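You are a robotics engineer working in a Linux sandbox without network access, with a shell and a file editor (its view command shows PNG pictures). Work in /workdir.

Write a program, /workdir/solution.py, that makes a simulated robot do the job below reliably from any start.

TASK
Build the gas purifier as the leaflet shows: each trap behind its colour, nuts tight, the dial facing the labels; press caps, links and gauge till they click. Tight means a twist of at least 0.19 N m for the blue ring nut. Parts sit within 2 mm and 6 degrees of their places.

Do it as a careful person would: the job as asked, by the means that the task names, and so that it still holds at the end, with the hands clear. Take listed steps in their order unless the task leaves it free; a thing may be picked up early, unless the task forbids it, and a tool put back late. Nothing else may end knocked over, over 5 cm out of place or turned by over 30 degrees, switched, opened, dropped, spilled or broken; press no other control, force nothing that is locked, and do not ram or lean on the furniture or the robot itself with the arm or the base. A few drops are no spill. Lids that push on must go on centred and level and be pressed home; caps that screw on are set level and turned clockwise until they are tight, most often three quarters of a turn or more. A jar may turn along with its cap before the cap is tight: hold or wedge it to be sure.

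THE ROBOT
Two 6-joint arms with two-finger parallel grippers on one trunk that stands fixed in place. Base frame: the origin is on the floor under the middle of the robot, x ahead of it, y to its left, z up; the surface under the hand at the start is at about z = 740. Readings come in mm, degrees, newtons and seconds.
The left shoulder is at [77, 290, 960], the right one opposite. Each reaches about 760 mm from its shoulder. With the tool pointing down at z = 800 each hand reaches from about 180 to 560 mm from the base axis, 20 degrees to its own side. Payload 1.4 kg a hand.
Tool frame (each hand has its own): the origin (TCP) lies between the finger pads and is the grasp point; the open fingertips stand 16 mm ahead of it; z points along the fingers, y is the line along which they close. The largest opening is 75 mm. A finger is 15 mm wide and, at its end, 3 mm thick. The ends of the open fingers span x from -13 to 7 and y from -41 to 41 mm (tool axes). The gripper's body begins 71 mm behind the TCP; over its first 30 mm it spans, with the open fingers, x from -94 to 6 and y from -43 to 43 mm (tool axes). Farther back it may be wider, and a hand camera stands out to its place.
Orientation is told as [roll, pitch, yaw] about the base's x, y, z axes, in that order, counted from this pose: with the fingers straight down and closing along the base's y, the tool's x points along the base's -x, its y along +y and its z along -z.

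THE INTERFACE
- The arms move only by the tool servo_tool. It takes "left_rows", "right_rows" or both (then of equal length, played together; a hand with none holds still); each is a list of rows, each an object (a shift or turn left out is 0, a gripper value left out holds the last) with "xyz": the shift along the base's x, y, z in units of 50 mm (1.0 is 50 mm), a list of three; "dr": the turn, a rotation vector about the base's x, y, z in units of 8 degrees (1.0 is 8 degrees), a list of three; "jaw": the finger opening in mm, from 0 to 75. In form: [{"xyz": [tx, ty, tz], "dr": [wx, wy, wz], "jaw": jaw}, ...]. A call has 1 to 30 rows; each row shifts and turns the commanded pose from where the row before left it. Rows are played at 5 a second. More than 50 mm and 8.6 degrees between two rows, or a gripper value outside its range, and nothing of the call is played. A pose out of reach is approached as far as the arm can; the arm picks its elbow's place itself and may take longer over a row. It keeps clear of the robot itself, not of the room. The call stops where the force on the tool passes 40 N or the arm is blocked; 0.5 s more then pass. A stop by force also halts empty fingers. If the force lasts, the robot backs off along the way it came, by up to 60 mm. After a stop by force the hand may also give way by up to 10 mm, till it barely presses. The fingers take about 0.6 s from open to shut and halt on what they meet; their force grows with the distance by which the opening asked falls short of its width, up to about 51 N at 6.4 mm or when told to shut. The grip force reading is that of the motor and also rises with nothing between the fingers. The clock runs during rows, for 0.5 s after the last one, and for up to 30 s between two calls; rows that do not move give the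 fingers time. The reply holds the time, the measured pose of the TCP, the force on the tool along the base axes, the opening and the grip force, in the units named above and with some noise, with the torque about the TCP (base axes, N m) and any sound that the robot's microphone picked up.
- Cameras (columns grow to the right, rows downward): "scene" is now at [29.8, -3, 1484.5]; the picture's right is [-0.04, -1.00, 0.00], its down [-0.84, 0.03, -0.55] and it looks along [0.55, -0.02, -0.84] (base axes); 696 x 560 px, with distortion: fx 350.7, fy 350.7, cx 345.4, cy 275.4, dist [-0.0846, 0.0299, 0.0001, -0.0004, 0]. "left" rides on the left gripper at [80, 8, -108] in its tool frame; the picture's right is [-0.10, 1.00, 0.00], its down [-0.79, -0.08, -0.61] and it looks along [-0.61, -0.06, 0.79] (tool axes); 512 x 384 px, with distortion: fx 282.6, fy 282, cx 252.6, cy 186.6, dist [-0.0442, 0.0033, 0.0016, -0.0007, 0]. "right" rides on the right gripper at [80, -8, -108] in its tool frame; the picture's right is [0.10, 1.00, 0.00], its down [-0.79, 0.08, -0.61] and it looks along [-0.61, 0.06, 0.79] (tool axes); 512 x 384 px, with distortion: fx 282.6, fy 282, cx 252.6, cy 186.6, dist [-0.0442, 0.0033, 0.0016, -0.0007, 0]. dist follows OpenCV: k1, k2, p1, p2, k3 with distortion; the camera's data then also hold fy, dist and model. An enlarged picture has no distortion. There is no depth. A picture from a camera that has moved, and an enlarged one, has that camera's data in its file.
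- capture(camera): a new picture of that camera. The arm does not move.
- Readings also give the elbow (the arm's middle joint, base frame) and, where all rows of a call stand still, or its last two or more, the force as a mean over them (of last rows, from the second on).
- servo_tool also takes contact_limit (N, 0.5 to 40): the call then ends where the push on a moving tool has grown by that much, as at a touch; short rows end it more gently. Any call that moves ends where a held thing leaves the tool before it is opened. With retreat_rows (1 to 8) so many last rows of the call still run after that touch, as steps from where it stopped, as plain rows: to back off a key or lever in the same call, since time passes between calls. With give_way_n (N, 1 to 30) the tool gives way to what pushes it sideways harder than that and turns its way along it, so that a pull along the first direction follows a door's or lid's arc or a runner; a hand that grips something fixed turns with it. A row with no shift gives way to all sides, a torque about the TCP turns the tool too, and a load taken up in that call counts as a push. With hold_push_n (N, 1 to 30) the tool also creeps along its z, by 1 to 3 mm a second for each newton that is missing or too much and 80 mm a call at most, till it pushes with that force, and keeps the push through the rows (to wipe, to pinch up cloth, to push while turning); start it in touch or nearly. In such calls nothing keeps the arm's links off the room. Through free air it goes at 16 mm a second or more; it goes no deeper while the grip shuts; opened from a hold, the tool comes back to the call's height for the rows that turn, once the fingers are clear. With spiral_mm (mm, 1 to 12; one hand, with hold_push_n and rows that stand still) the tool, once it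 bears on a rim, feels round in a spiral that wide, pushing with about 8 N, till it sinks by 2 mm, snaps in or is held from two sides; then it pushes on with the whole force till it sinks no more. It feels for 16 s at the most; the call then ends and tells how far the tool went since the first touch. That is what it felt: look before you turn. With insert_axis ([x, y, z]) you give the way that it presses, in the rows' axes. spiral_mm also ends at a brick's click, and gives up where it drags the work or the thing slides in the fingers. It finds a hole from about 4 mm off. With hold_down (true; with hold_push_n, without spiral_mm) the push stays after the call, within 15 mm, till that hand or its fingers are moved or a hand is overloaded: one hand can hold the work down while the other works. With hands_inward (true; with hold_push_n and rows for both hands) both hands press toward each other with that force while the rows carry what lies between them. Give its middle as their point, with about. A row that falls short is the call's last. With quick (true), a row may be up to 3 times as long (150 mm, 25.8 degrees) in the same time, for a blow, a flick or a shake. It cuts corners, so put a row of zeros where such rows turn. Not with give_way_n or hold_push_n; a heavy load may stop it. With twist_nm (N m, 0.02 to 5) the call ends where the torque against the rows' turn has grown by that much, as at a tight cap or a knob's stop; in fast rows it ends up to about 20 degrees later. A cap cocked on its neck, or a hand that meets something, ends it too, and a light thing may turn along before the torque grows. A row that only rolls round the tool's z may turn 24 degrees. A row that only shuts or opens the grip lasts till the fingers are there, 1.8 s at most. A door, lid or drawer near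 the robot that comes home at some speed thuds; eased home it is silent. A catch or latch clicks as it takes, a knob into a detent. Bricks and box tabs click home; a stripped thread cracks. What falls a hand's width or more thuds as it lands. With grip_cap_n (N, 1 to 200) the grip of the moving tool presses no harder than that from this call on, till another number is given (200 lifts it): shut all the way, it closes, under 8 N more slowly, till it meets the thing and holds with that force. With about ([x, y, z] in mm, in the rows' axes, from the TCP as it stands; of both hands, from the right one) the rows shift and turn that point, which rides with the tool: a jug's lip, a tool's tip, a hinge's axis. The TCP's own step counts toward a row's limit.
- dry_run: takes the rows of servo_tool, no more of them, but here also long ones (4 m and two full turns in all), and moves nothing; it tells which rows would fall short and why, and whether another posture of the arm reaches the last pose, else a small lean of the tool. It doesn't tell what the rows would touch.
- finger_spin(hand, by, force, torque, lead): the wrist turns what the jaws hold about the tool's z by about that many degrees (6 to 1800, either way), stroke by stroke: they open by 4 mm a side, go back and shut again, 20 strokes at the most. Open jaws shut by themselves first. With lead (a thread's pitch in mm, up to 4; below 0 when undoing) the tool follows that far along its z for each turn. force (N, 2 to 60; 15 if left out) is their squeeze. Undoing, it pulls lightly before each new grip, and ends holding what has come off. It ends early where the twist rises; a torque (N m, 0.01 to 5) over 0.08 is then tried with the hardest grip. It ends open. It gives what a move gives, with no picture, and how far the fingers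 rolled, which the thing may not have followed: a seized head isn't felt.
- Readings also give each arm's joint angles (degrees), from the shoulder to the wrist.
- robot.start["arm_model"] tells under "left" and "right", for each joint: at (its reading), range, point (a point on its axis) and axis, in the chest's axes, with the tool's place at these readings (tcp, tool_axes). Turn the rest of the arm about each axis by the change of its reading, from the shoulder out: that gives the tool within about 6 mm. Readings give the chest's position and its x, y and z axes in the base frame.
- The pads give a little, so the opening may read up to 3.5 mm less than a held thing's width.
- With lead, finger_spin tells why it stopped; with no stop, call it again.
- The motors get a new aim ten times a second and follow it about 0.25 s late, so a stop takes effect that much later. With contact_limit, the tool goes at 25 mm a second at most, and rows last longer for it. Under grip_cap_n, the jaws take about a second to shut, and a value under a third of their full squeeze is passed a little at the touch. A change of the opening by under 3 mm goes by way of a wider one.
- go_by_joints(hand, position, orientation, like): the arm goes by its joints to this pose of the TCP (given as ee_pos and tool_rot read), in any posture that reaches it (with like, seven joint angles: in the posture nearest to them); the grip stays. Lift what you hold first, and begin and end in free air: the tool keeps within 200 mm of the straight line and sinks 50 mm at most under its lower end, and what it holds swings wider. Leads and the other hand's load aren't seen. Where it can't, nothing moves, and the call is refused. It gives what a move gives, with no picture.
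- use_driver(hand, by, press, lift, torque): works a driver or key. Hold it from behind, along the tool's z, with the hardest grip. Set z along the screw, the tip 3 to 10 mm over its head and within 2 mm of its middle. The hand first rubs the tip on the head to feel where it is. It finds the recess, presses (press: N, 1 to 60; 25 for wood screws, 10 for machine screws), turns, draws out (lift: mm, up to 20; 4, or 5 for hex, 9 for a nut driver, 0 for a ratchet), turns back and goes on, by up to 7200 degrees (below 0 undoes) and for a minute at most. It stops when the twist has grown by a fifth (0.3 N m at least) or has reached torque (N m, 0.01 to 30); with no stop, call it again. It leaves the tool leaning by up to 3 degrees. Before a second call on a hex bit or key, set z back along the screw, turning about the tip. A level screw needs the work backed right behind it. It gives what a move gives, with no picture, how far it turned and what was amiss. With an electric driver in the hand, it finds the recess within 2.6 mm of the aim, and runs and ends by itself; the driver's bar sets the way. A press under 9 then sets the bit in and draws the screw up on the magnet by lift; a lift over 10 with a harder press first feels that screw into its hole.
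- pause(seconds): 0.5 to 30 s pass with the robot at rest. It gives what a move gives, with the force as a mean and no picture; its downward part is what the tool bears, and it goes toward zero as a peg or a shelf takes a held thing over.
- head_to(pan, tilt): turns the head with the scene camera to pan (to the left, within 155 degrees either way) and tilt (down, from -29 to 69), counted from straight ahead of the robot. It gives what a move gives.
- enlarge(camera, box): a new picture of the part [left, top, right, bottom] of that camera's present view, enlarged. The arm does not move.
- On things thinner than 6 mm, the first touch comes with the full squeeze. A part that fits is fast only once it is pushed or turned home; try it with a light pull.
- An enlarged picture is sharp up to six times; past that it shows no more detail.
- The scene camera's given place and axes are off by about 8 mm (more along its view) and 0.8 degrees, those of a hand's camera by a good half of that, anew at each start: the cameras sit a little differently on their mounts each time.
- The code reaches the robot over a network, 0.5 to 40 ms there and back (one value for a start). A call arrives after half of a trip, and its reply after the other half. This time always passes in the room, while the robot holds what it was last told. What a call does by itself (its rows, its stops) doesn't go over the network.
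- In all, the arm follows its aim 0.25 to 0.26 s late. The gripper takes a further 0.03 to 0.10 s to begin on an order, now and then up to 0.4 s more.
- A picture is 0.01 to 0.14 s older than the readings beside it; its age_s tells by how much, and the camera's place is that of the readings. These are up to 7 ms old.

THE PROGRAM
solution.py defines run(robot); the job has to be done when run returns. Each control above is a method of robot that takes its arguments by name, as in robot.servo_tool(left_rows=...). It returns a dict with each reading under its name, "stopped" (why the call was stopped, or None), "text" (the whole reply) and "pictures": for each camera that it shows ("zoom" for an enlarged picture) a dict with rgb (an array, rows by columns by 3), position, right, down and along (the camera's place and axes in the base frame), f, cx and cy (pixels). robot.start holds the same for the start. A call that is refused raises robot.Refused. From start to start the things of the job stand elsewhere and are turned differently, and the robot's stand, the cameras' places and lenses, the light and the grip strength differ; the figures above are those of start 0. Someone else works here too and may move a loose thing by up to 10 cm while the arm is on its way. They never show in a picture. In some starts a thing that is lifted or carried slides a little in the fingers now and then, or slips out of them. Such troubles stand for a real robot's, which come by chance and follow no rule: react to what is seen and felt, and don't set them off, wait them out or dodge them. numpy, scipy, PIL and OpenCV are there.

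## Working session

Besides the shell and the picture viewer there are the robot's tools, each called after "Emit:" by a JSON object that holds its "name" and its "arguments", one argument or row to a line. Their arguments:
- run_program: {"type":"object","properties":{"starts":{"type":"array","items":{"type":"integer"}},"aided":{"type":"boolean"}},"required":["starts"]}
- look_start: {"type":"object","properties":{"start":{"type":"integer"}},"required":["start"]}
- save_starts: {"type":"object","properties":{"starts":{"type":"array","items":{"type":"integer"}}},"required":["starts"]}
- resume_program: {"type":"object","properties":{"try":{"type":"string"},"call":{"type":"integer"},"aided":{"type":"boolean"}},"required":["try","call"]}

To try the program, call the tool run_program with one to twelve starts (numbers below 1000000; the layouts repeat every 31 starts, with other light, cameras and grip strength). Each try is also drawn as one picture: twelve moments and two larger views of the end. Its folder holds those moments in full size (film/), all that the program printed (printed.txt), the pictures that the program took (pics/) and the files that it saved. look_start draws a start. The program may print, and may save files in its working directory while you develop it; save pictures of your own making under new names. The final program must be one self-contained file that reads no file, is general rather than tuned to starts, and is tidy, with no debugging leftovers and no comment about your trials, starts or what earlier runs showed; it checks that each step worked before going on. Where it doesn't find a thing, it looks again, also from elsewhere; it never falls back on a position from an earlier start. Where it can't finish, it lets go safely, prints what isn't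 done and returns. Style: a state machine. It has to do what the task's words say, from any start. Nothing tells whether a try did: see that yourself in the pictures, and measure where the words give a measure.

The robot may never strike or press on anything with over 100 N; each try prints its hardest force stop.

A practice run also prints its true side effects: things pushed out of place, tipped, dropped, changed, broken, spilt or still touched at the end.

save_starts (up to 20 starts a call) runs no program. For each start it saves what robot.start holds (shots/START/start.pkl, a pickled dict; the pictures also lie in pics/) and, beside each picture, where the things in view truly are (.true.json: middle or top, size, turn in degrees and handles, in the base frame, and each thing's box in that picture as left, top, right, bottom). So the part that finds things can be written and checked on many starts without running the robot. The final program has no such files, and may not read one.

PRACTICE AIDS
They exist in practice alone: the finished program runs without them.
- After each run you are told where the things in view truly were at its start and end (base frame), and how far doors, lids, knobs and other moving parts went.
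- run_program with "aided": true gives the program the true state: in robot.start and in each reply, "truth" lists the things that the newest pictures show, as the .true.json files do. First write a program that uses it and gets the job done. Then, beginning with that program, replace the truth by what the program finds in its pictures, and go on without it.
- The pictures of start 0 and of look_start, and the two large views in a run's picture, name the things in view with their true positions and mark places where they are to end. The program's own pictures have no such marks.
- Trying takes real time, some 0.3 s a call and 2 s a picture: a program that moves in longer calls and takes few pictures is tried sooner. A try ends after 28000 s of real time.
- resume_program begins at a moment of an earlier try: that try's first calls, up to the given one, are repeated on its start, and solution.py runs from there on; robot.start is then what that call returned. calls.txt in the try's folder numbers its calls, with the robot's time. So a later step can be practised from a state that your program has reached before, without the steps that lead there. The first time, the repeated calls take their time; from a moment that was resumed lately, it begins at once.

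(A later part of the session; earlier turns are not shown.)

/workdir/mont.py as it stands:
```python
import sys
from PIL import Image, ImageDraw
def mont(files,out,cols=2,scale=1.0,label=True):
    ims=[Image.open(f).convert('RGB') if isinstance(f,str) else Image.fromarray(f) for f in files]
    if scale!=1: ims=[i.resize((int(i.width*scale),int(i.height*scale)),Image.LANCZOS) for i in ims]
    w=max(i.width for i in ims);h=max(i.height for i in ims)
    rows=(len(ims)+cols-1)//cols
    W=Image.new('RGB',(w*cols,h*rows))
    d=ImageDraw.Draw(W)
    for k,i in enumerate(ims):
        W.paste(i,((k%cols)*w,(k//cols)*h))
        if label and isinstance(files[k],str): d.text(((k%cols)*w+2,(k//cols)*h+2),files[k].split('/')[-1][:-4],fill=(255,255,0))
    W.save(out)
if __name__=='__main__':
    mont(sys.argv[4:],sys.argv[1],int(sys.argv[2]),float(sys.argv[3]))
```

```bash
cd /workdir && cat src/60_*
```

```text
# ---------------------------------------------------------------- finding the things

STOCK = {SEAL: 3, **{trap: 1 for trap in TRAPS}, SLEEVE: 3, NUT: 3, CAP: 3, LINK: 2, GAUGE: 1}
CELL, REACH, SHARP_FOCUS = 3.0, 880.0, 1300.0


def best_of(things, count=1):
    return sorted(things, key=lambda thing: -thing.merit)[:count]


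def grid(reach, step, rise=0.0):
    ticks = [step * np.arange(-(size // step), size // step + 1) for size in (reach, reach, rise)]
    return np.stack(np.meshgrid(*ticks), -1).reshape(-1, 3)


def top_down(view, mask, low, high, z, cell):
    """A mask of the view as seen from straight above a level: rows along x, columns along y."""
    xs, ys = (np.arange(low[i], high[i], cell) for i in range(2))
    points = np.stack(np.meshgrid(xs, ys, [z], indexing="ij"), -1)[:, :, 0]
    return cv2.remap(np.uint8(255) * (mask > 0), view.project(points).astype(np.float32), None, cv2.INTER_NEAREST)


def cover(mask, view, points, value, width=0):
    """Fills the outline of the points in a mask of the view."""
    if (carry(inverse(view.pose), points)[:, 2] > 20).all():
        hull = cv2.convexHull(view.project(points).astype(np.int32))
        cv2.fillConvexPoly(mask, hull, value)
        cv2.polylines(mask, [hull], True, value, max(width, 1))


def paint_share(view, thing, screens):
    """The share of a thing's visible surface that has its colour, less that of the colour all round it."""
    shares = []
    for colour, points in thing.kind.shape.paints.items():
        points = carry(thing.pose, points)
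        points = points[view.shows(points)]
        for shape, T in [thing.body, *screens, *view.screens]:
            points = points[~shape.hides(carry(inverse(T), points), carry(inverse(T), view.eye))]
        cols, rows = view.project(points).round().astype(int).T
        shares += [view.colours[colour][rows, cols]] * bool(len(points))
    if not shares:
        return 0.5
    share = np.average([np.mean(seen) for seen in shares], weights=[min(len(seen), 8) for seen in shares])
    hull = cv2.convexHull(view.project(thing.corners + 4 * unit(thing.corners - thing.middle)).astype(np.float32))[:, 0]
    halo = view.eye + view.rays(np.vstack([np.linspace(a, b, int(norm(b - a) / 2) + 1, endpoint=False)
                                           for a, b in zip(hull, np.roll(hull, 1, 0))]))
    cols, rows = view.project(halo[view.shows(halo)]).round().astype(int).T
    return share * (1 - (not thing.kind.shape.clear) * 1.5 * view.colours[thing.kind.colour][rows, cols].sum() / len(halo))


class Scene:
    """Where the table, the plate, the boards and the parts are, as far as the cameras have shown it."""

    def __init__(self, link):
        self.link = link
        self.head, self.view, self.earlier, self.correction = None, None, None, np.eye(4)
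        self.outline, self.low, self.high = np.zeros((4, 3)), np.zeros(2), np.zeros(2)
        self.plate, self.boards, self.furniture = None, [], []
        self.loose, self.held, self.fitted = [], [], []

    def things(self, *without):
        return [thing for thing in [self.plate, *self.boards, *self.loose, *self.fitted] if thing and thing not in without]

    def landmarks(self, *without):
        return [thing.body for thing in self.things(*without)]

    def screens(self, view, thing):
        """The bodies that may hide a thing."""
        ray = unit(thing.middle - view.eye)
        return [other.body for other in self.things(thing)
                if norm(np.cross(other.middle - view.eye, ray)) < other.kind.radius + thing.kind.radius]

    def room(self, *without):
        floors = [slab(2000, 2000, 0, TABLE)] + [board.solids[0] for board in self.boards]
        return Room(floors, self.furniture + [solid for thing in self.things(*without)
                                              for solid in thing.solids[thing in self.boards:]])

    def missing(self):
        return [kind for kind, count in STOCK.items()
                if sum(thing.kind is kind for thing in self.things() + self.held) < count]

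    def inside_table(self, point):
        return cv2.pointPolygonTest(self.outline[:, :2].astype(np.float32), point[:2], True)

    def floor(self, points):
        """The height of the table, board or plate below each point."""
        height = np.full(len(points), TABLE)
        for thing in self.things(*self.loose, *self.fitted):
            T, half_x, half_y, _, half_z = thing.solids[0]
            height[(np.abs(carry(inverse(T), points)[:, :2]) < (half_x - 2, half_y - 2)).all(1)] = T[2, 3] + half_z
        return height

    def settled(self, view, thing):
        """The thing's pose, moved along the line of sight till it rests on what is below it."""
        ray = thing.middle - view.eye
        steps = np.outer(np.arange(-30, 30.1, 0.5), ray / ray[2])
        ends = thing.corners[np.argsort(thing.corners[:, 2])[:40]]
        points = np.vstack([ends, (ends + ends[::-1]) / 2]) + steps[:, None]
        floor = self.floor(points.reshape(-1, 3)).reshape(len(steps), -1)
        for board in self.boards[:thing.kind is SEAL]:
            for post, *_ in board.solids[1:]:
                floor[norm((thing.middle + steps - post[:3, 3])[:, :2], axis=1) < 12] = TABLE + SEAL_POST
        return shift(steps[np.argmax((points[..., 2] - floor).min(1) > -0.1)]) @ thing.pose

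    # ---- recognising one thing

    def match(self, views, thing, lean=0.03):
        """Fits a thing's pose to the views, letting it lean by so many degrees, and notes its merit from 0 to 1."""
        screens = [self.screens(view, thing) for view in views]
        prior = belief((5, 5, 0.1 + 0.3 * lean * (len(views) > 1)), (lean, lean, 12))
        if thing.kind.round:
            prior = prior + belief(1e3, (1e3, 1e3, 0.5), thing.pose[:3, :3])
        for widths in ((4, 2), (1.5, 0.9)):
            sightings = [(view, *visible_edges(view, [thing.body], near)) for view, near in zip(views, screens)]
            fit = align(sightings, thing.middle, prior, widths=widths)
            thing.pose = fit.motion @ thing.pose
            if thing.kind in STOCK and len(views) == 1:
                thing.pose = self.settled(views[0], thing)
        painted = np.mean([paint_share(view, thing, near) for view, near in zip(views, screens)])
        seen = np.sqrt(fit.count / (sum(len(visible_edges(view.whole, [thing.body])[0]) for view in views) + 10))
        thing.merit = fit.score * seen * (0.2 + 0.8 * painted) * thing.likelihood
        return thing

    def guesses(self, views, kind, poses, shifts):
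        """A thing for each pose, with the shift that suits it best; the likeliest first."""
        found = []
        for T in poses:
            votes = np.zeros(len(shifts))
            for view in views:
                points, tangents = visible_edges(view.whole, [(kind.shape, T)])
                if len(points) > 20:
                    tinted = view.tinted(kind.colour, carry(T, kind.shape.paints[kind.colour][::2]), shifts)
                    votes += view.votes(points, tangents, shifts) * (0.3 + tinted ** 2)
            found.append(Thing(kind, shift(shifts[votes.argmax()]) @ T, votes.max()))
        return best_of(found, len(found))

    def recognise(self, views, kind, spots, count):
        """The best fitting things of a kind near spots of the first view."""
        view, postures = views[0], kind.postures(7)
        anchor, reach = kind.middle, 40 if kind is SLEEVE else 0.6 * kind.radius
        if kind is PLATE:
            anchor, reach = np.array([*KNOB, 44]), 8
        if kind in BOARDS:
            postures, reach = [spin(EZ, angle * DEG) for angle in np.arange(-4.5, 5, 1.5)], 60
        crowds = []
        for spot in spots:
            poses = []
            for T in postures:
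                height = carry(T, anchor)[2] - (kind in STOCK) * carry(T, kind.corners)[:, 2].min()
                floor = self.floor(view.on_level([spot], TABLE + 4 + height))[0]
                poses.append(shift(view.on_level(spot, floor + height) - carry(T, anchor)) @ T)
            crowd = self.guesses(views, kind, poses, grid(reach, 2.5))
            crowds.append(crowd[:5] + [thing for thing in crowd[5:] if thing.upright][:1])
        crowds = sorted(crowds, key=lambda crowd: -crowd[0].merit)[:count]
        crowds = [[thing for thing in crowd if thing.merit >= 0.65 * abs(crowd[0].merit)] for crowd in crowds]
        return [best for crowd in crowds
                for best in best_of([self.match(views, thing) for thing in crowd])]

    def leaning(self, views, thing):
        """The thing, or one that fits clearly better because it leans on something."""
        kind, tried = thing.kind, [copy(thing)]
        shifts = grid(7.5, 2.5, 12.5 * (len(views) > 1))
        ray = thing.middle - views[0].eye
        shifts[:, :2] += shifts[:, 2:] * ray[:2] / ray[2]
        flip = about(kind.middle, turn(np.pi * (EY if kind.round else EZ)))
        for base in [thing.pose, thing.pose @ flip][:1 if kind in (SEAL, LINK) else 2]:
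            tried += self.guesses(views, kind, [base @ tilt for tilt in kind.tilts()], shifts)[:3]
        return best_of([self.match(views, other, 10) for other in tried] + [thing])[0]

    # ---- searching a picture

    def spots(self, view, mask, size, count):
        """The places where a mask is densest over the table, on the scale of so many mm."""
        above = top_down(view, mask, self.low, (REACH, self.high[1]), TABLE, CELL)
        top = np.zeros_like(above)
        feet = [rectangle(*T[:2, 3], half_x, half_y, TABLE) for T, half_x, half_y, *_ in self.furniture]
        for corners in [self.outline] + feet:
            cells = ((corners[:, :2] - self.low) / CELL)[:, ::-1].astype(np.int32)
            cv2.fillConvexPoly(top, cells, 255 * (corners is self.outline))
        above &= cv2.erode(top, np.ones((7, 7)), borderValue=0)
        above = cv2.GaussianBlur(above.astype(np.float32), (0, 0), size / CELL, borderType=cv2.BORDER_CONSTANT)
        rows, cols = np.nonzero((above == cv2.dilate(above, np.ones((9, 9)))) & (above > 8))
        order = np.argsort(-above[rows, cols])[:count]
        return view.project(np.c_[self.low + CELL * np.c_[rows, cols][order], np.full(len(order), TABLE)])

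    def unexplained(self, view, changed):
        """The part of a picture that shows no known thing, nor the edge of a board or of the table."""
        free = np.full(view.rgb.shape[:2], 255, np.uint8)
        width = int(3 * view.f / (view.eye[2] - TABLE))

        def trace(points, tangents, thickness):
            ends = np.stack([view.project(points + side * 3 * tangents) for side in (-1, 1)], 1)
            cv2.polylines(free, ends.astype(np.int32), False, 0, thickness)

        rim = Shape()
        rim.loop(self.outline, 6)
        trace(*visible_edges(view, [(rim, np.eye(4))]), 3 * width)
        for board in self.boards:
            trace(*visible_edges(view, [board.body]), width)
            cover(free, view, carry(board.pose, rectangle(-117, 0, 6, 45, BOARD_TOP)), 0, width)
        for T, half_x, half_y, rounding, half_z in self.furniture + self.plate.solids:
            size = np.array([half_x + rounding, half_y + rounding, half_z])
            cover(free, view, carry(T, block(-size, size)), 0, width)
        free |= changed
        pixels = np.argwhere(free[4::8, 4::8])[:, ::-1] * 8 + 4
        for shape, T in view.screens:
            ends = carry(inverse(T), view.eye + 2000 * view.rays(pixels))
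            for col, row in pixels[shape.hides(ends, carry(inverse(T), view.eye), 2)]:
                free[row - 4:row + 4, col - 4:col + 4] = 0
        for thing in self.loose + self.fitted:
            if thing.kind.shape.clear:
                trace(*visible_edges(view, [thing.body]), width)
            else:
                cover(free, view, thing.corners, 0, width)
        return free

    def plausible(self, thing):
        """Whether a thing would be over the table and not inside another."""
        core = np.c_[carry(thing.pose, np.outer((0.4, 1, 1.6), thing.kind.middle)), np.full(3, 0.2 * thing.kind.middle[2])]
        return self.inside_table(thing.middle) > -5 and clearance(core, self.room(thing, *self.boards).solids) > -1

    def search(self, whole, changed=0):
        """Adds the parts that a picture shows and that are not known yet, the plainest ones first."""
        for least in (0.42, 0.3, 0.18):
            if not self.missing():
                break
            view, found = whole.only(self.unexplained(whole, changed)), []
            for kind in self.missing():
                spots = self.spots(view, view.colours[kind.colour] * view.free, 8, 2 * STOCK[kind] + 6)
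                if kind.shape.clear:
                    edgy = cv2.resize(cv2.inRange(norm(view.field, axis=2), 0.12, 9), view.size)
                    grey = (view.colours["clear"] > view.colours["black"]) * view.free
                    for board in self.boards:
                        cover(grey, view, board.corners, 0)
                    spots = np.vstack([self.spots(view, edgy, 14, 26), self.spots(view, grey, 14, 8)])
                found += self.recognise([view], kind, spots, STOCK[kind] + (7 if kind.shape.clear else 2))
            found = [self.leaning([view], thing) if 0.6 * least < thing.merit < 0.55 and not thing.kind.shape.clear
                     else thing for thing in found]
            for thing in best_of(found, len(found)):
                if thing.merit > least and thing.kind in self.missing() and self.plausible(thing):
                    self.loose.append(thing)

    def find_table(self, view):
        low, cell = np.array([60.0, -900]), 2.0
        above = top_down(view, view.colours["table"], low, (1300, 900), TABLE, cell)
        above = cv2.morphologyEx(above, cv2.MORPH_OPEN, np.ones((8, 8)))
        _, labels, stats, _ = cv2.connectedComponentsWithStats(cv2.morphologyEx(above, cv2.MORPH_CLOSE, np.ones((31, 31))))
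        if len(stats) < 2:
            raise Setback("no table in view")
        cells = np.argwhere(labels == 1 + stats[1:, cv2.CC_STAT_AREA].argmax())
        corners = low + cell * cv2.boxPoints(cv2.minAreaRect(cells))
        self.outline = np.c_[corners, np.full(4, TABLE)]
        self.low, self.high = corners.min(0), corners.max(0)

    def find_furniture(self, view):
        """Fences off the big things that stand at the back of the table, from their feet on."""
        cell, strip = 4.0, 8
        other = 255 - top_down(view, view.colours["table"], self.low, self.high, TABLE, cell)
        for thing in self.things():
            outline = view.on_level(view.project(thing.corners), TABLE)[:, :2]
            hull = cv2.convexHull(((outline - self.low) / cell)[:, ::-1].astype(np.int32))
            cv2.fillConvexPoly(other, hull, 0)
        other = cv2.morphologyEx(cv2.medianBlur(other, 13), cv2.MORPH_OPEN, np.ones((21, 21)), borderValue=0)
        self.furniture = []
        for first in range(0, other.shape[1], strip):
            rows = np.flatnonzero(other[:, first:first + strip].any(1))
            if len(rows):
                x, y = self.low + cell * np.array([rows[0], first + strip / 2])
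                self.furniture.append(slab(200, cell * strip / 2, TABLE, TABLE + 300, shift(x + 198, y, 0)))

    def find_plate(self, view):
        """The plate's pose, found from its red knob."""
        bare = copy(self)
        bare.plate, bare.boards, bare.fitted = None, [], []
        for plate in best_of(bare.recognise([view], PLATE, self.spots(view, view.colours["red"], 6, 8), 2)):
            if plate.merit > 0.22:
                return plate.pose
        raise Setback("the plate is not in view")

    def find_boards(self, view):
        light = view.colours["light"].astype(np.uint8)
        cover(light, view, self.plate.corners, 0)
        found = [self.recognise([view], kind, self.spots(view, light, 60, 5), 4) for kind in BOARDS]
        pairs = [[a, b] for a in found[0] for b in found[1] if norm(a.middle - b.middle) > 225]
        self.boards = max(pairs, key=lambda pair: pair[0].merit + pair[1].merit, default=[])

    def level(self, view):
        """Corrects the head camera's height and tilt, so that the plate and the boards lie flat on the table."""
        information, pull = belief((0.01, 0.01, 12), (1, 1, 0.001)), np.zeros(6)
        for thing in self.things():
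            fit = align([(view, *visible_edges(view, [thing.body]))], thing.middle, belief(20, 2), widths=(4, 2, 1, 1))
            weight = np.linalg.inv(np.linalg.inv(fit.information)[2:5, 2:5] + np.diag([0.7, 0.1 * DEG, 0.1 * DEG]) ** 2)
            rates = np.eye(6)
            rates[:3, 3:] = np.cross(np.eye(3), thing.middle - view.eye).T
            information += rates[2:5].T @ weight @ rates[2:5]
            pull -= rates[2:5].T @ weight @ screw_of(fit.motion, thing.middle)[2:5]
            thing.pose = fit.motion @ thing.pose
        motion = screw(np.linalg.solve(information, pull), view.eye)
        for thing in self.things():
            T = motion @ thing.pose
            thing.pose = shift(*T[:2, 3], TABLE) @ spin(EZ, heading(T[:, 0]))
        view.pose, self.correction = motion @ view.pose, motion @ self.correction

    # ---- the head camera

    def photograph(self, screens=()):
        """Takes a sharp picture of the table, put together from enlarged parts."""
        head, scale = self.head, SHARP_FOCUS / self.head.f
        area = head.project(block((*self.low, TABLE), (REACH, self.high[1], TABLE + 70))).clip(0, head.size - 1)
        first, span = area.min(0), np.ptp(area, axis=0)
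        counts = np.ceil(span * scale / (0.85 * head.size))
        middles = first + span * (np.argwhere(np.ones(counts.astype(int))) + 0.5) / counts
        tiles = [self.link.zoom("scene", head.pose, [head.eye + 100 * ray], scale) for ray in head.rays(middles)]
        width, height = (span * scale).astype(int) // 2 * 2
        right, down, along, position = head.given[:3].T
        cx, cy = (head.centre - first) * scale
        self.view = view = View(dict(rgb=np.zeros((height, width, 3), np.uint8), f=SHARP_FOCUS, cx=cx, cy=cy,
                                     right=right, down=down, along=along, position=position))
        for tile in [head] + tiles:
            warp = view.lens @ view.given[:3, :3].T @ tile.given[:3, :3] @ np.linalg.inv(tile.lens)
            cv2.warpPerspective(tile.rgb, warp, (width, height), view.rgb, cv2.INTER_CUBIC, cv2.BORDER_TRANSPARENT)
        view.pose, view.screens = head.pose, list(screens)
        return view

    def survey(self):
        """Finds the table and all that is big on it."""
        self.link.call("head_to", pan=0, tilt=58)
        self.head, self.correction = self.link.zoom("scene", np.eye(4), [EZ], 1), np.eye(4)
        self.plate, self.boards, self.furniture = None, [], []
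        self.find_table(self.head)
        view = self.photograph()
        self.plate = Thing(PLATE, self.find_plate(view))
        self.level(view)
        self.find_boards(view)
        self.level(view)
        self.head.pose = self.correction @ self.head.given
        self.find_table(self.head)
        self.find_furniture(self.head)

    def update(self, screens):
        """Looks whether all is still where it was, and searches for what is not."""
        view, plate = self.photograph(screens), self.plate
        before = plate.pose
        plate.pose = self.guesses([view], PLATE, [before], grid(30, 2))[0].pose
        if self.match([view], plate).merit < 0.27:
            plate.pose = before
            plate.pose = self.find_plate(view)
        for thing in self.fitted:
            thing.pose = plate.pose @ inverse(before) @ thing.pose
        if min((self.match([view], board).merit for board in self.boards), default=0) < 0.15:
            self.boards = []
            self.find_boards(view)
        self.loose = [thing for thing in self.loose if self.still_there(view, thing)]
        small = cv2.blur(view.rgb, (5, 5))[::2, ::2]
        changed = cv2.absdiff(small, small if self.earlier is None else self.earlier).max(2) > 14
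        changed = cv2.morphologyEx(np.uint8(255) * changed, cv2.MORPH_OPEN, np.ones((3, 3)))
        self.search(view, cv2.resize(cv2.dilate(changed, np.ones((11, 11))), view.size, interpolation=cv2.INTER_NEAREST))
        if self.earlier is None or not self.missing():
            self.earlier = small.copy()

    def still_there(self, view, thing):
        """Checks a loose thing against a new picture and follows a small move; a hidden one counts as there."""
        seen = [len(visible_edges(view, [thing.body], screens)[0]) for screens in (self.screens(view, thing), ())]
        if seen[0] < max(0.4 * seen[1], 40):
            return True
        before, pixel = thing.pose, view.project(thing.middle)
        self.match([view], thing)
        if norm(view.project(thing.middle) - pixel) < 2 and not thing.upright:
            thing.pose = before
        return thing.merit > 0.2

    # ---- a hand's camera

    def reconsider(self, view, thing):
        """Settles how a thing lies, from the head's picture and a hand's together."""
        views = [self.view, view]
        self.loose.remove(thing)
        found = self.recognise(views, thing.kind, [self.view.project(thing.middle)], 1) + [self.match(views, copy(thing))]
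        best = self.leaning(views, best_of(found)[0])
        self.loose.append(thing)
        thing.pose = min((best.pose @ T for T in thing.kind.turns), key=lambda T: norm(T[:3, :3] - thing.pose[:3, :3]))
        thing.merit = best.merit
```

```bash
cd /workdir && cat src/30_*; cat dev/hook.py; cat dev/lib.py; cat mk S R V
```

```text
# ---------------------------------------------------------------- pictures and edge fitting

class View:
    """An undistorted picture with the pose of its camera (x right, y down, z along the view)."""

    def __init__(self, picture):
        self.rgb = np.ascontiguousarray(picture["rgb"], np.uint8)
        axes = np.c_[picture["right"], picture["down"], picture["along"]]
        self.given = pose(Rotation.from_matrix(axes).as_matrix(), picture["position"])
        self.pose = self.given
        self.f, self.centre = picture["f"], np.array([picture["cx"], picture["cy"]])
        self.size = np.array(self.rgb.shape[1::-1])
        self.screens, self.free = [], None

    @property
    def eye(self):
        return self.pose[:3, 3]

    @property
    def lens(self):
        return np.array([[self.f, 0, self.centre[0]], [0, self.f, self.centre[1]], [0, 0, 1]])

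    @cached_property
    def tensor(self):
        """Products of the colour gradients, from which the contrast across any direction follows."""
        tensor = np.zeros(self.rgb.shape, np.float32)
        for channel in cv2.split(self.rgb):
            image = cv2.GaussianBlur(channel.astype(np.float32), (0, 0), 0.8)
            gx, gy = cv2.Scharr(image, -1, 1, 0, scale=1 / 32), cv2.Scharr(image, -1, 0, 1, scale=1 / 32)
            for i, (a, b) in enumerate(((gx, gx), (gx, gy), (gy, gy))):
                tensor[..., i] += a * b
        return tensor

    @cached_property
    def grain(self):
        return float(np.sqrt(np.percentile(self.tensor[::4, ::4, 0] + self.tensor[::4, ::4, 2], 40)))

    @cached_property
    def field(self):
        """The direction of the edges, as the cosine and sine of twice its angle, at half the picture's size."""
        xx, xy, yy = cv2.split(self.tensor)
        scale = xx + yy + (1.5 + 2.5 * self.grain) ** 2
        field = cv2.resize(cv2.merge([(xx - yy) / scale, 2 * xy / scale]), None, fx=0.5, fy=0.5,
                           interpolation=cv2.INTER_AREA)
        return cv2.GaussianBlur(field, (0, 0), 0.9)

    @cached_property
    def colours(self):
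        """Where each colour is, with the green table top as the measure of the light."""
        rgb = cv2.GaussianBlur(self.rgb, (0, 0), 1).astype(np.float32)
        sample = rgb[::6, ::6].copy()
        green = cv2.inRange(cv2.cvtColor(sample, cv2.COLOR_RGB2HSV), (105.0, 0.12, 30.0), (178.0, 0.4, 250.0)) > 0
        rgb *= (0.79, 1, 0.89) / np.median(sample[green], 0) if green.mean() > 0.03 else 1 / sample.mean()
        hue, depth, light = cv2.split(cv2.cvtColor(rgb, cv2.COLOR_RGB2HSV, rgb))
        depth *= light > 0.22
        greenish = depth * ((hue > 95) & (hue < 192))
        return {"table": (greenish > 0.09) & (depth < 0.33) & (light > 0.45), "clear": greenish < 0.17,
                "light": (depth < 0.14) & (light > 0.9) & (greenish < 0.1), "pale": (depth < 0.2) & (light > 0.6),
                "black": (depth < 0.15) & (light < 0.88) & (greenish < 0.06) | (depth < 0.3) & (light < 0.42),
                "red": (hue < 13) & (depth > 0.48) & (light > 0.5), "green": (greenish > 0.29) & (light < 1.2),
                "orange": (hue > 12) & (hue < 42) & (depth > 0.28) & (light > 0.4),
                "copper": (hue > 7) & (hue < 62) & (depth > 0.3), "blue": (hue > 205) & (hue < 235) & (depth > 0.45)}

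    def project(self, points):
        local = carry(inverse(self.pose), points)
        return self.centre + self.f * local[..., :2] / np.maximum(local[..., 2:], 1e-3)

    def shows(self, points, border=3):
        """Which points lie in the picture, and in its free part if it has one."""
        pixels = self.project(points)
        inside = ((pixels > border) & (pixels < self.size - 1 - border)).all(-1)
        if self.free is not None:
            cols, rows = pixels[inside].round().astype(int).T
            inside[inside] = self.free[rows, cols] > 0
        return inside

    @property
    def whole(self):
        whole = copy(self)
        whole.free = None
        return whole

    def only(self, free):
        """The same view, cut down to a mask."""
        field, colours, part = self.field, self.colours, copy(self)
        part.free, part.colours = free, colours
        part.field = field * (cv2.resize(free, field.shape[1::-1]) > 0)[..., None]
        return part

    def rays(self, pixels):
        flat = (np.asarray(pixels, float) - self.centre) / self.f
        return unit(np.concatenate([flat, np.ones_like(flat[..., :1])], -1) @ self.pose[:3, :3].T)

    def on_level(self, pixels, z):
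        rays = self.rays(pixels)
        return self.eye + rays * (z - self.eye[2]) / rays[..., 2:]

    def normals(self, points, tangents):
        pixels = self.project(points)
        along = unit(self.project(points + 0.05 * tangents) - pixels)
        return pixels, np.c_[-along[:, 1], along[:, 0]]

    def edges_near(self, pixels, normals, reach, keep=5):
        """Offsets and strengths (0 to 1) of the edges that cross each normal within reach pixels."""
        steps = np.arange(-reach - 1, reach + 2)
        spots = (pixels[:, None] + steps[None, :, None] * normals[:, None]).astype(np.float32)
        xx, xy, yy = np.moveaxis(cv2.remap(self.tensor, spots, None, cv2.INTER_LINEAR), 2, 0)
        nx, ny = normals[:, :1], normals[:, 1:]
        across = nx * nx * xx + 2 * nx * ny * xy + ny * ny * yy
        contrast = np.sqrt(np.maximum(across, 0))
        before, here, after = contrast[:, :-2], contrast[:, 1:-1], contrast[:, 2:]
        facing = np.clip(1 - 5 * (1 - across / (xx + yy + 1e-6)), 0, 1)[:, 1:-1]
        strength = ((here > before) & (here >= after)) * facing * here ** 2 / (here ** 2 + (1 + 2 * self.grain) ** 2)
        offset = steps[1:-1] + 0.5 * (after - before) / np.maximum(2 * here - before - after, 1e-6) * (strength > 0)
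        best = np.argsort(-strength * (1 - 0.5 * np.abs(offset) / (reach + 1)), 1)[:, :keep]
        return np.take_along_axis(offset, best, 1), np.take_along_axis(strength, best, 1)

    def best_shifts(self, pixels, normals, reach, count=1):
        """Picture shifts within reach pixels at which the given edges meet most edges of the picture."""
        cells = np.clip((pixels + 0.5) // 2, 0, np.array(self.field.shape[1::-1]) - 1).astype(int)
        (left, top), (width, height), pad = cells.min(0), np.ptp(cells, axis=0) + 1, int(reach / 2) + 1
        stencil = np.zeros((height, width, 2), np.float32)
        np.add.at(stencil, (cells[:, 1] - top, cells[:, 0] - left), doubled(normals))
        field = cv2.copyMakeBorder(self.field, pad, pad, pad, pad, cv2.BORDER_CONSTANT)
        score = cv2.matchTemplate(field[top:top + height + 2 * pad, left:left + width + 2 * pad], stencil, cv2.TM_CCORR)
        rows, cols = np.nonzero(score == cv2.dilate(score, np.ones((5, 5))))
        order = np.argsort(-score[rows, cols])[:count]
        return (np.c_[cols[order], rows[order]] - pad) * 2.0

    def shifted(self, points, shifts):
        """Where points lie in the picture under each of many small shifts in space."""
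        pixels = self.project(points).astype(np.float32)
        rates = self.project(points + np.eye(3)[:, None]).astype(np.float32) - pixels
        return pixels + np.tensordot(shifts.astype(np.float32), rates, 1)

    def votes(self, points, tangents, shifts):
        """How well edges agree with the picture under each shift."""
        field = cv2.remap(self.field, (self.shifted(points, shifts) - 0.5) / 2, None, cv2.INTER_LINEAR)
        return field.reshape(len(shifts), -1) @ doubled(self.normals(points, tangents)[1]).ravel()

    def tinted(self, colour, points, shifts):
        """The share of the points that meet a colour under each shift."""
        return cv2.remap(self.colours[colour].view(np.uint8), self.shifted(points, shifts), None, cv2.INTER_NEAREST).mean(1)


def doubled(normals):
    nx, ny = normals.T
    return np.c_[nx * nx - ny * ny, 2 * nx * ny].astype(np.float32) / len(normals)


def visible_edges(view, bodies, screens=()):
    """Edge points and tangents of (shape, pose) bodies that neither they nor the screens hide."""
    points, tangents = [np.zeros((0, 3))], [np.zeros((0, 3))]
    for shape, T in bodies:
        P, D = shape.outline(carry(inverse(T), view.eye))
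        P = carry(T, P)
        seen = view.shows(P)
        points.append(P[seen])
        tangents.append(D[seen] @ T[:3, :3].T)
    points, tangents = np.vstack(points), np.vstack(tangents)
    for group, grown in ((bodies, -0.15), (screens, 0.3), (view.screens, 1.5)):
        for shape, T in group:
            back = inverse(T)
            seen = ~shape.hides(carry(back, points), carry(back, view.eye), grown)
            points, tangents = points[seen], tangents[seen]
    return points, tangents


def belief(mm, degrees, axes=np.eye(3)):
    """Information matrix of a pose that is known to so many mm and degrees along the given axes."""
    spread = np.r_[np.broadcast_to(mm, 3), np.broadcast_to(degrees, 3) * DEG]
    frame = np.kron(np.eye(2), axes)
    return frame @ np.diag(spread ** -2.0) @ frame.T


class Fit:
    """A rigid motion that lays model edges on picture edges, with the share of edges that it meets."""

    def __init__(self, motion, score, count, information):
        self.motion, self.score, self.count, self.information = motion, score, count, information


def align(sightings, pivot, prior, start=np.eye(4), widths=(6, 3, 1.5, 0.8)):
    """Moves edges (view, points, tangents) rigidly onto the pictures' edges, from coarse to fine."""
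    motion, information, met = start, prior, np.zeros(0)
    sightings = [s for s in sightings if len(s[1])]
    if not sightings:
        return Fit(motion, 0.0, 0, prior)
    for width in widths:
        found = []
        for view, points, tangents in sightings:
            pixels, normals = view.normals(carry(motion, points), tangents @ motion[:3, :3].T)
            found.append((pixels, normals, *view.edges_near(pixels, normals, int(2.5 * width + 1.5))))
        for _ in range(4):
            centre = carry(motion, pivot)
            information = prior.copy()
            pull = -prior @ screw_of(motion, pivot)
            met = []
            for (view, points, _), (pixels, normals, offset, strength) in zip(sightings, found):
                moved = carry(motion, points)
                miss = offset - np.sum((view.project(moved) - pixels) * normals, 1)[:, None]
                likely = strength * np.exp(-0.5 * (miss / width) ** 2)
                total = likely.sum(1)
                error = np.sum(likely * miss, 1) / (total + 1e-9)
                weight = total / (total + 0.25) / (1.5 * width) ** 2
                J = pixel_rates(view, moved, normals, centre)
                information += (J * weight[:, None]).T @ J
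                pull += J.T @ (weight * error)
                met.append((strength * np.exp(-0.5 * (miss / max(width, 1.2)) ** 2)).max(1))
            motion = screw(np.linalg.solve(information, pull), centre) @ motion
    met = np.concatenate(met)
    return Fit(motion, float(met.mean()), len(met), information)


def pixel_rates(view, points, directions, pivot):
    """How fast points move along picture directions under a small shift and turn about the pivot."""
    local = carry(inverse(view.pose), points)
    flat = local[:, :2] / local[:, 2:]
    slope = (np.c_[directions, -np.sum(directions * flat, 1)] * view.f / local[:, 2:]) @ view.pose[:3, :3].T
    return np.c_[slope, np.cross(points - pivot, slope)]


def seek(sightings, pivot, prior, count=3):
    """Like align, but tries every likely place that the prior allows in the first picture."""
    sightings = [s for s in sightings if len(s[1]) > 5]
    if not sightings:
        return Fit(np.eye(4), 0.0, 0, prior)
    view, points, tangents = sightings[0]
    spread = np.linalg.inv(prior)
    middle = pixel_rates(view, np.tile(points.mean(0), (2, 1)), np.eye(2), pivot)
    wander = middle @ spread @ middle.T
    gain = spread @ middle.T @ np.linalg.inv(wander + np.eye(2))
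    reach = min(2.8 * np.sqrt(np.linalg.eigvalsh(wander)[-1]), 110)
    root = np.linalg.cholesky(spread - gain @ middle @ spread + 1e-12 * np.eye(6))
    rates = pixel_rates(view, points, view.normals(points, tangents)[1], pivot)
    _, sizes, ways = np.linalg.svd(rates @ root / np.sqrt(len(points)), full_matrices=False)
    fits = []
    for k in (0,) if sizes[0] < 3 else (0, -1.3, 1.3) if sizes[0] < 8 else (0, -0.9, 0.9, -1.8, 1.8):
        step = k * root @ ways[0]
        start = screw(step, pivot)
        shifts = np.zeros((1, 2)) if reach < 7 else view.best_shifts(
            *view.normals(carry(start, points), tangents @ start[:3, :3].T), reach, count)
        fits += [align(sightings, pivot, prior, screw(step + gain @ s, pivot), (4, 2, 1.2)) for s in shifts]

    def merit(fit):
        step = screw_of(fit.motion, pivot)
        return fit.score - 0.003 * step @ prior @ step

    return align(sightings, pivot, prior, max(fits, key=merit).motion, (1.2, 0.8))



# ======== development hooks (not part of the final program)
import pickle,time,traceback,resource,sys,os
np.set_printoptions(precision=1,suppress=True,linewidth=200)
_f=open('log.txt','w');_N=dict(calls=0,pic=0,state='',fit=None,sight=None)
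def log(*a): print(*[f'{x:.2f}' if isinstance(x,(float,np.floating)) else x for x in a],file=_f,flush=True)
def sd(d): return f'{d[:3]}{d[3:]/DEG}'
def pitch_of(T): return int(round(np.arccos(np.clip(-T[2,2],-1,1))/DEG))
def tilt_of(T): return int(round(np.arccos(np.clip(T[2,2],-1,1))/DEG))
def shot(v,pts,tag,k=1.5):
    im=cv2.resize(v.rgb,None,fx=k,fy=k,interpolation=cv2.INTER_CUBIC)
    for u,w in np.clip((v.project(pts)+.5)*k-.5,-99,9999): cv2.circle(im,(int(u*16),int(w*16)),9,(255,255,0),-1,cv2.LINE_AA,4)
    _N['pic']+=1;os.makedirs('v',exist_ok=True);cv2.imwrite(f'v/{_N["pic"]:03d}_{_N["state"]}_{tag}.jpg',im[...,::-1],[1,85]);return f'#{_N["pic"]}'
def patch(cls):
    def deco(fn):
        old=getattr(cls,fn.__name__);setattr(cls,fn.__name__,lambda *a,**k:fn(old,*a,**k))
    return deco
@patch(Link)
def call(old,s,name,**k):
    _N['calls']+=1;r=old(s,name,**k)
    for l in r['text'].splitlines():
        if l.startswith('heard'): log('  !',l)
    if r['stopped']: log('  ! STOP',r['stopped'])
    for a in('left','right'):
        F=norm(r.get(a+'_ft_force',[0]))
        if F>16 and name=='servo_tool' and a+'_rows' in k and _N['state'] not in('press','slide'): log('  ! force',a,r[a+'_ft_force'])
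    return r
_seek=seek
def seek(sightings,pivot,prior,count=3):
    f=_seek(sightings,pivot,prior,count);who=sys._getframe(1).f_code.co_name;v,P,_=sightings[0];P=carry(f.motion,P)
    if who=='absorb' and sys._getframe(3).f_code.co_name=='miss' and f.score>.4: _N['fit']+=f' fix{f.score:.2f}/{f.count}';return f
    L=sys._getframe(1).f_locals
    if who in('approach','see_load','check') and v.f>400 and _N['state'] not in('insert','set_down'):
        t=L['self'].move.thing;os.makedirs('d',exist_ok=True);pickle.dump(dict(png=cv2.imencode('.png',v.rgb)[1],f=v.f,centre=v.centre,pose=v.pose,kind=t.kind.name,T=f.motion@t.pose,tool=L['self'].move.arm.tool,gap=L['self'].move.arm.gap,who=who),open(f'd/{_N["pic"]+1:03d}.pkl','wb'))
    n=shot(v,P,who);txt=f'{n} {who} {f.score:.2f}/{f.count} {sd(screw_of(f.motion,pivot))}'
    if who=='see_load' and sys._getframe(2).f_code.co_name=='miss': _N['fit']=f'{n} {f.score:.2f}/{f.count}'
    else: log('  ',txt)
    return f
def true_of(b,T,kind):
    c=carry(T,kind.middle);tr=b.link.readings.get('truth',[]);ts=[t for t in tr if all(w in t['name'] for w in kind.name.split()) and ('cap' in t['name'])==(kind is CAP)];p=[t for t in tr if 'plate' in t['name']]
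    if not ts or not p: return ''
    M=b.scene.plate.pose@inverse(pose(turn(EZ*p[0]['yaw']*DEG),p[0]['centre'][:2]+[740]));t=min(ts,key=lambda t:norm(carry(M,t['centre'])-c));return f'true{carry(M,t["centre"])-c}{t["tilt"]}'
@patch(Builder)
def miss(old,b):
    d=old(b);log('   miss',sd(d),_N['fit'],'F',b.move.arm.reading('ft_force'),true_of(b,b.load.pose,b.load.kind));return d
@patch(Arm)
def play(old,a,*x,**k):
    old(a,*x,**k);b=_N.get('b')
    if VERBOSE and _N['state']=='grasp': m=b.move;log('    g',sd(screw_of(inverse(m.tool)@a.tool,np.zeros(3))),a.gap,a.reading('ft_force'),true_of(b,a.tool@inverse(m.thing.kind.grasps[m.grasp]),m.thing.kind))
@patch(Builder)
def press(old,b):
    r=old(b)
    if 'truth' in b.link.readings: d=b.miss();a=b.move.arm;log('   HOME',b.load.kind.name,a.side,b.move.grasp,d[:3]@(a.tool@a.mount)[:3,:3])
    return r
@patch(Builder)
def note(old,b,state,e): log('SETBACK',state.name,str(e)[:75] if isinstance(e,Setback) else 'CRASH '+traceback.format_exc()[-700:]);return old(b,state,e)
@patch(Scene)
def update(old,s,screens):
    was=list(s.loose);P=s.plate.pose;old(s,screens);d=screw_of(s.plate.pose@inverse(P),s.plate.middle)
    ch=[f'-{t.kind.name}({t.merit:.2f})' for t in was if t not in s.loose]+[f'+{t.kind.name}{t.middle.round()}/{tilt_of(t.pose)}({t.merit:.2f})' for t in s.loose if t not in was]
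    log('   plate',s.plate.merit,sd(d) if norm(d[:3])>1 or abs(d[5])>.01 else '',*ch,'MISSING'*bool(s.missing()),*[k.name for k in s.missing()],shot(s.view,visible_edges(s.view,s.landmarks())[0],'head',1))
@patch(Scene)
def reconsider(old,s,v,t):
    a=f'{t.middle}/{tilt_of(t.pose)}({t.merit:.2f})';old(s,v,t);log('   reconsider',a,f'{t.middle}/{tilt_of(t.pose)}({t.merit:.2f})',shot(v,visible_edges(v,[t.body])[0],'recon'))
def _ids(link): return {**{k:v for k,v in globals().items() if isinstance(v,(type,Kind))},**{f'T{i}':k for i,k in enumerate([*TRAPS,*BOARDS])},'link':link}
def save(b):
    ids={id(v):k for k,v in _ids(b.link).items()};v,b.scene.view=b.scene.view,None;os.makedirs('s',exist_ok=True)
    for k in('tensor','field','colours'): b.scene.head.__dict__.pop(k,0)
    class P(pickle.Pickler):
        def persistent_id(s,o): return ids.get(id(o))
    with open(f's/{_N["calls"]}.pkl','wb') as f: P(f).dump((b,_N['state']))
    b.scene.view=v
def restore(path,link):
    ids=_ids(link)
    class U(pickle.Unpickler):
        def persistent_load(s,k): return ids[k]
    return U(open(path,'rb')).load()
def _wrap(name):
    old=getattr(Builder,name)
    def new(b):
        _N['state']=name;_N['b']=b;log(name.upper(),f'c{_N["calls"]} t{b.link.readings["time"]:.0f}')
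        if name in('look','carry'): save(b)
        if name=='choose' and STOP(b): return State.END
        r=old(b);m=b.move
        if name=='choose' and r in(State.APPROACH,State.CARRY,State.TIGHTEN): log('MOVE',m.thing.kind.name,m.arm.side,f'cost{m.cost:.1f} g{m.grasp}',m.thing.middle.round(),f'p{pitch_of(m.tool)}>{pitch_of(m.goal@m.thing.kind.grasps[m.grasp])}','seat' if m.job else 'table',m.goal[:3,3].round(),f'stroke{m.stroke/DEG:.0f}'*bool(m.stroke))
        if name=='grasp': log('   gap',m.arm.gap)
        if name=='tighten': log('   turned',m.job.turned/DEG,true_of(b,m.thing.pose,NUT))
        if name=='calibrate': log('  ',*[a.offsets/DEG for a in b.arms])
        return r
    setattr(Builder,name,new)
for _s in State:
    if _s is not State.END: _wrap(_s.name.lower())
STOP=lambda b:False
RESUME=None;VERBOSE=0
def run(robot):
    cv2.setNumThreads(1)
    try:
        if RESUME:
            robot.start['pictures']={c:robot.capture(camera=c)['pictures'][c] for c in('left','right','scene')}
            b,st=restore(RESUME,Link(robot));_N['calls']=int(RESUME.split('/')[-1][:-4])+3;b.run(State[st.upper()])
        else: Builder(robot).run()
    except Exception: log('CRASH',traceback.format_exc()[-900:])
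    log('END cpu',time.process_time(),'MB',resource.getrusage(0).ru_maxrss//1024)
import glob,pickle,sys,os
os.environ.setdefault('OMP_NUM_THREADS','1');os.environ.setdefault('OPENBLAS_NUM_THREADS','1')
sys.path.insert(0,'/workdir')
from mont import mont
for _f in sorted(glob.glob('/workdir/src/[0-9]*.py')): exec(compile(open(_f).read(),_f,'exec'))
np.set_printoptions(precision=2,suppress=True,linewidth=200)
def draw(view,pts,col=(255,255,0),im=None,k=2):
    if im is None: im=cv2.resize(view.rgb,None,fx=k,fy=k,interpolation=cv2.INTER_CUBIC)
    if len(pts):
      for u,v in (view.project(pts)+.5)*k-.5:
        if abs(u)<5000 and abs(v)<5000: cv2.circle(im,(int(u*16),int(v*16)),12,col,-1,cv2.LINE_AA,4)
    return im
def load(run): return pickle.load(open(f'/workdir/runs/{run}/data.pkl','rb'))
def adjust(build,par,obs,free,iters=5,width=1.0,prior=1.0):
    """shape bundle adjustment: obs = list of [view,T,info]"""
    p0=dict(par)
    for it in range(iters):
        S=build(par);Ss=[build({**par,k:par[k]+1e-4}) for k in free]
        H=np.eye(len(free))/prior**2;g=np.array([p0[k]-par[k] for k in free])/prior**2;sc=[]
        for o in obs:
            v,T,info=o
            F=align([(v,*visible_edges(v,[(S,T)]))],T[:3,3],info,widths=(1.5*width,width));T=o[1]=F.motion@T;sc.append(F.score)
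            eye=carry(inverse(T),v.eye);P,D=S.outline(eye)
            ok=v.shows(carry(T,P))&~S.hides(P,eye)
            for sh,Ts in v.screens: ok&=~sh.hides(carry(inverse(Ts)@T,P),carry(inverse(Ts),v.eye),1.5)
            dP=[(s.outline(eye)[0]-P)[ok]/1e-4@T[:3,:3].T for s in Ss]
            W=carry(T,P[ok]);px,n=v.normals(W,D[ok]@T[:3,:3].T);off,st=v.edges_near(px,n,int(3*width+1))
            li=st*np.exp(-.5*(off/width)**2);tot=li.sum(1);e=(li*off).sum(1)/(tot+1e-9);w=tot/(tot+.25)/(1.5*width)**2
            loc=carry(inverse(v.pose),W);fl=loc[:,:2]/loc[:,2:]
            sl=(np.c_[n,-(n*fl).sum(1)]*v.f/loc[:,2:])@v.pose[:3,:3].T
            A=np.c_[sl,np.cross(W-T[:3,3],sl)];B=np.array([(d*sl).sum(1) for d in dP]).T
            AA=(A*w[:,None]).T@A+info;AB=(A*w[:,None]).T@B;K=np.linalg.solve(AA,AB)
            H+=(B*w[:,None]).T@B-AB.T@K;g+=B.T@(w*e)-K.T@(A.T@(w*e))
        d=np.linalg.solve(H,g)
        for k,x in zip(free,d): par[k]+=x*1.3
    sd=np.sqrt(np.diag(np.linalg.inv(H)))
    print('score',np.mean(sc).round(3),' '.join(f'{k}={par[k]:.2f}({s:.2f})' for k,s in zip(free,sd)))
def O(p): return type('o',(),p)
def adjust2(build,par,obs,free,iters=5,width=1.0,prior=1.0):
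    """obs = list of [[(view,key)..],T,info]; build(par,key)"""
    p0=dict(par)
    for it in range(iters):
        cache={}
        def get(key):
            if key not in cache: cache[key]=(build(par,key),[build({**par,k:par[k]+1e-5},key) for k in free])
            return cache[key]
        H=np.eye(len(free))/prior**2;g=np.array([p0[k]-par[k] for k in free])/prior**2;sc=[]
        for o in obs:
            vs,T,info=o
            F=align([(v,*visible_edges(v,[(get(k)[0],T)])) for v,k in vs],T[:3,3],info,widths=(1.5*width,width));T=o[1]=F.motion@T;sc.append(F.score)
            A=[];B=[];E=[];Wt=[]
            for v,k in vs:
                S,Ss=get(k);eye=carry(inverse(T),v.eye);P,D=S.outline(eye)
                ok=v.shows(carry(T,P))&~S.hides(P,eye)
                if not ok.any(): continue
                dP=[(s.outline(eye)[0]-P)[ok]/1e-5@T[:3,:3].T for s in Ss]
                W=carry(T,P[ok]);px,n=v.normals(W,D[ok]@T[:3,:3].T);off,st=v.edges_near(px,n,int(3*width+1))
                li=st*np.exp(-.5*(off/width)**2);tot=li.sum(1);E.append((li*off).sum(1)/(tot+1e-9));Wt.append(tot/(tot+.25)/(1.5*width)**2)
                loc=carry(inverse(v.pose),W);fl=loc[:,:2]/loc[:,2:]
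                sl=(np.c_[n,-(n*fl).sum(1)]*v.f/loc[:,2:])@v.pose[:3,:3].T
                A.append(np.c_[sl,np.cross(W-T[:3,3],sl)]);B.append(np.array([(d*sl).sum(1) for d in dP]).T)
            A=np.vstack(A);B=np.vstack(B);e=np.concatenate(E);w=np.concatenate(Wt)
            AA=(A*w[:,None]).T@A+info;AB=(A*w[:,None]).T@B;K=np.linalg.solve(AA,AB)
            H+=(B*w[:,None]).T@B-AB.T@K;g+=B.T@(w*e)-K.T@(A.T@(w*e))
        d=np.linalg.solve(H,g)
        for k,x in zip(free,d): par[k]+=x*1.3
    sd=np.sqrt(np.diag(np.linalg.inv(H)))
    print('score',np.mean(sc).round(3),' '.join(f'{k}={par[k]:.2f}({s:.2f})' for k,s in zip(free,sd)))
def crop(v,P,half=200,k=2):
    c=np.clip(np.median(v.project(P),0)*k,half,v.size*k-half).astype(int)
    return draw(v,P,k=k)[c[1]-half:c[1]+half,c[0]-half:c[0]+half]
def plot(panels,out='/workdir/pics/a.png',cols=3,w=420,h=260):
    ims=[]
    for title,series in panels:
        im=np.full((h,w,3),255,np.uint8);A=np.vstack([np.c_[x,y] for x,y in series]);lo,hi=A.min(0),A.max(0)+1e-9
        for k,(x,y) in enumerate(series):
            p=((np.c_[x,y]-lo)/(hi-lo)*[w-20,-(h-40)]+[10,h-10]).astype(int);c=[(220,0,0),(0,0,220),(0,150,0),(0,0,0),(200,120,0),(160,0,160)][k%6]
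            cv2.polylines(im,[p],False,c,1,cv2.LINE_AA)
            for a in p: cv2.circle(im,tuple(map(int,a)),1,c,-1)
        cv2.putText(im,f'{title} x {lo[0]:.2f}..{hi[0]:.2f} y {lo[1]:.2f}..{hi[1]:.2f}',(4,14),0,.42,(0,0,0));im[0]=im[:,0]=0;ims.append(im)
    mont(ims,out,cols)
def views(run):
    out=[]
    for tag,d in pickle.load(open(glob.glob(f'/workdir/runs/{run}*/data.pkl')[0],'rb')):
        v=View.__new__(View);v.__dict__.update(d);v.free=None;[v.__dict__.pop(k,0) for k in('grain','tensor')];out.append((tag,v))
    return out
import json
def pic(path):
    d=json.load(open(path[:-4]+'.json'));d['rgb']=cv2.imread(path)[...,::-1];return d
def survey_pics(n):
    d=glob.glob(f'/workdir/runs/01[0789]_start{n}')[0]
    return [pic(p) for p in sorted(glob.glob(d+'/pics/*_zoom.png'))]
def truth_of(n): return json.load(open(f'/workdir/shots/{n}/pics/000_scene.true.json'))['things']
def stitched(n,f=1300):
    vs=[View(p) for p in survey_pics(n)];w=vs[0];k=f/w.f;R=w.pose[:3,:3]
    K=np.array([[f,0,(w.centre[0]-58)*k],[0,f,(w.centre[1]-105)*k],[0,0,1]]);size=(int(580*k),int(300*k));out=np.zeros((size[1],size[0],3),np.uint8)
    for v in vs:
        H=K@R.T@v.pose[:3,:3]@np.linalg.inv([[v.f,0,v.centre[0]],[0,v.f,v.centre[1]],[0,0,1]])
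        cv2.warpPerspective(v.rgb,H,size,out,cv2.INTER_CUBIC,cv2.BORDER_TRANSPARENT)
    return w,View(dict(rgb=out,f=f,cx=K[0,2],cy=K[1,2],position=w.eye,right=R[:,0],down=R[:,1],along=R[:,2]))
def kind_of(name): return PLATE if 'plate' in name else next((k for k in(CAP,SEAL,SLEEVE,NUT,LINK,GAUGE,*TRAPS) if all(w in name for w in k.name.split())),None)
def saved_scene(n,drop=(),pics=True):
    d=pickle.load(open(f'/tmp/sv{n}.pkl','rb'));sc=Scene(None);sc.furniture=d['furniture'];v=None
    if pics:
        w,v=stitched(n);sc.find_table(w);sc.plate=Thing(PLATE,sc.find_plate(v));sc.level(v);sc.find_boards(v);sc.level(v);w.pose=sc.correction@w.pose;sc.find_table(w)
    else: sc.plate=Thing(PLATE,d['things'][0][1]);sc.boards=[Thing(k,t[1]) for k,t in zip(BOARDS,d['things'][1:])];sc.outline=d['outline'];sc.low,sc.high=d['low'],d['high']
    sc.loose=[Thing(kind_of(k),T) for k,T,p in d['things'][3:] if k not in drop];return sc,v,d['M']
import json
def cam_of(f):
    j=json.load(open(f));return pose(Rotation.from_matrix(np.c_[j['right'],j['down'],j['along']]).as_matrix(),j['position'])
def snapshot(run,call):
    ids={**{k:v for k,v in globals().items() if isinstance(v,(type,Kind))},**{f'T{i}':k for i,k in enumerate([*TRAPS,*BOARDS])},'link':O(dict(readings={},sounds=[]))}
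    class U(pickle.Unpickler):
        def persistent_load(s,k): return ids[k]
    fs=sorted(int(os.path.basename(f)[:-4]) for f in glob.glob(f'/workdir/runs/{run}/s/*'));n=max(f for f in fs if f<=call)
    return U(open(f'/workdir/runs/{run}/s/{n}.pkl','rb')).load()[0]
#!/bin/sh
# mk [extra python line]: dev build; "mk final": clean build
cd /workdir; if [ "$1" = final ]; then cat src/[0-9]*.py > solution.py; else (cat src/[0-9]*.py dev/hook.py; echo "$1") > solution.py; fi; python3 -m py_compile solution.py
#!/bin/sh
# S run: one summary per start
for d in /workdir/runs/$1_*; do s=${d##*/}; echo "== $s $(( ${s##*start} % 31 )) $(grep -v '^ *$' $d/printed.txt | tail -1 | cut -c1-200) moves $(grep -c ^MOVE $d/log.txt) dabs $(awk '/^INSERT/{f=1;n=-1;next} /^[A-Z]/{if(f)printf "%d ",n;f=0} /miss/{n++}' $d/log.txt)"; /workdir/L $s | awk '/^MOVE/{m=$2" "$3} /^[A-Z]* c[0-9]/{c=$2} /SETBACK|CRASH|Error|! force|heard/&&!/snap/{print " ",c,m,":",$0}' | cut -c1-150 | sed 's/SETBACK //;s/stopped in row//' | head -${2:-12}; done
#!/bin/sh
# R run from to [maxmiss]: compact log between calls
/workdir/L $1 | awk -v a=$2 -v b=$3 -v mm=${4:-6} '/^[A-Z_]* c[0-9]/{c=substr($2,2)+0;n=0} /^ miss/{if(++n>mm)next} c>=a&&c<b&&!/^(LOOK|CHOOSE|RECOVER|RELEASE|APPROACH|CHECK)/' | sed 's/ fix0[^ ]*//;s/\. / /g;s/\.\]/]/g;s/ t[0-9]*$//' | cut -c1-${W:-150}
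#!/usr/bin/env python3
# V runsuffix cols width [x0,y0,x1,y1 fractions] n n n ... -> /tmp/a.jpg
import sys,glob,cv2,numpy as np
d=sorted(glob.glob('/workdir/runs/*'+sys.argv[1]))[-1];cols,W=int(sys.argv[2]),int(sys.argv[3]);box=(0,0,1,1);ims=[]
for a in sys.argv[4:]:
    if ',' in a: box=list(map(float,a.split(',')));continue
    im=cv2.imread(glob.glob(f'{d}/v/{int(a):03d}_*')[0]);h,w=im.shape[:2];im=im[int(box[1]*h):int(box[3]*h),int(box[0]*w):int(box[2]*w)]
    im=cv2.resize(im,(W,int(W*im.shape[0]/im.shape[1])),interpolation=cv2.INTER_AREA if W<im.shape[1] else cv2.INTER_CUBIC);cv2.putText(im,a,(2,14),0,.5,(0,0,255),2);ims.append(im)
rows=[]
for i in range(0,len(ims),cols):
    r=ims[i:i+cols];H=max(x.shape[0] for x in r);r=np.hstack([np.pad(x,((0,H-x.shape[0]),(0,0),(0,0))) for x in r]);rows.append(np.pad(r,((0,0),(0,W*cols-r.shape[1]),(0,0))))
cv2.imwrite('/tmp/a.jpg',np.vstack(rows),[1,90])
```

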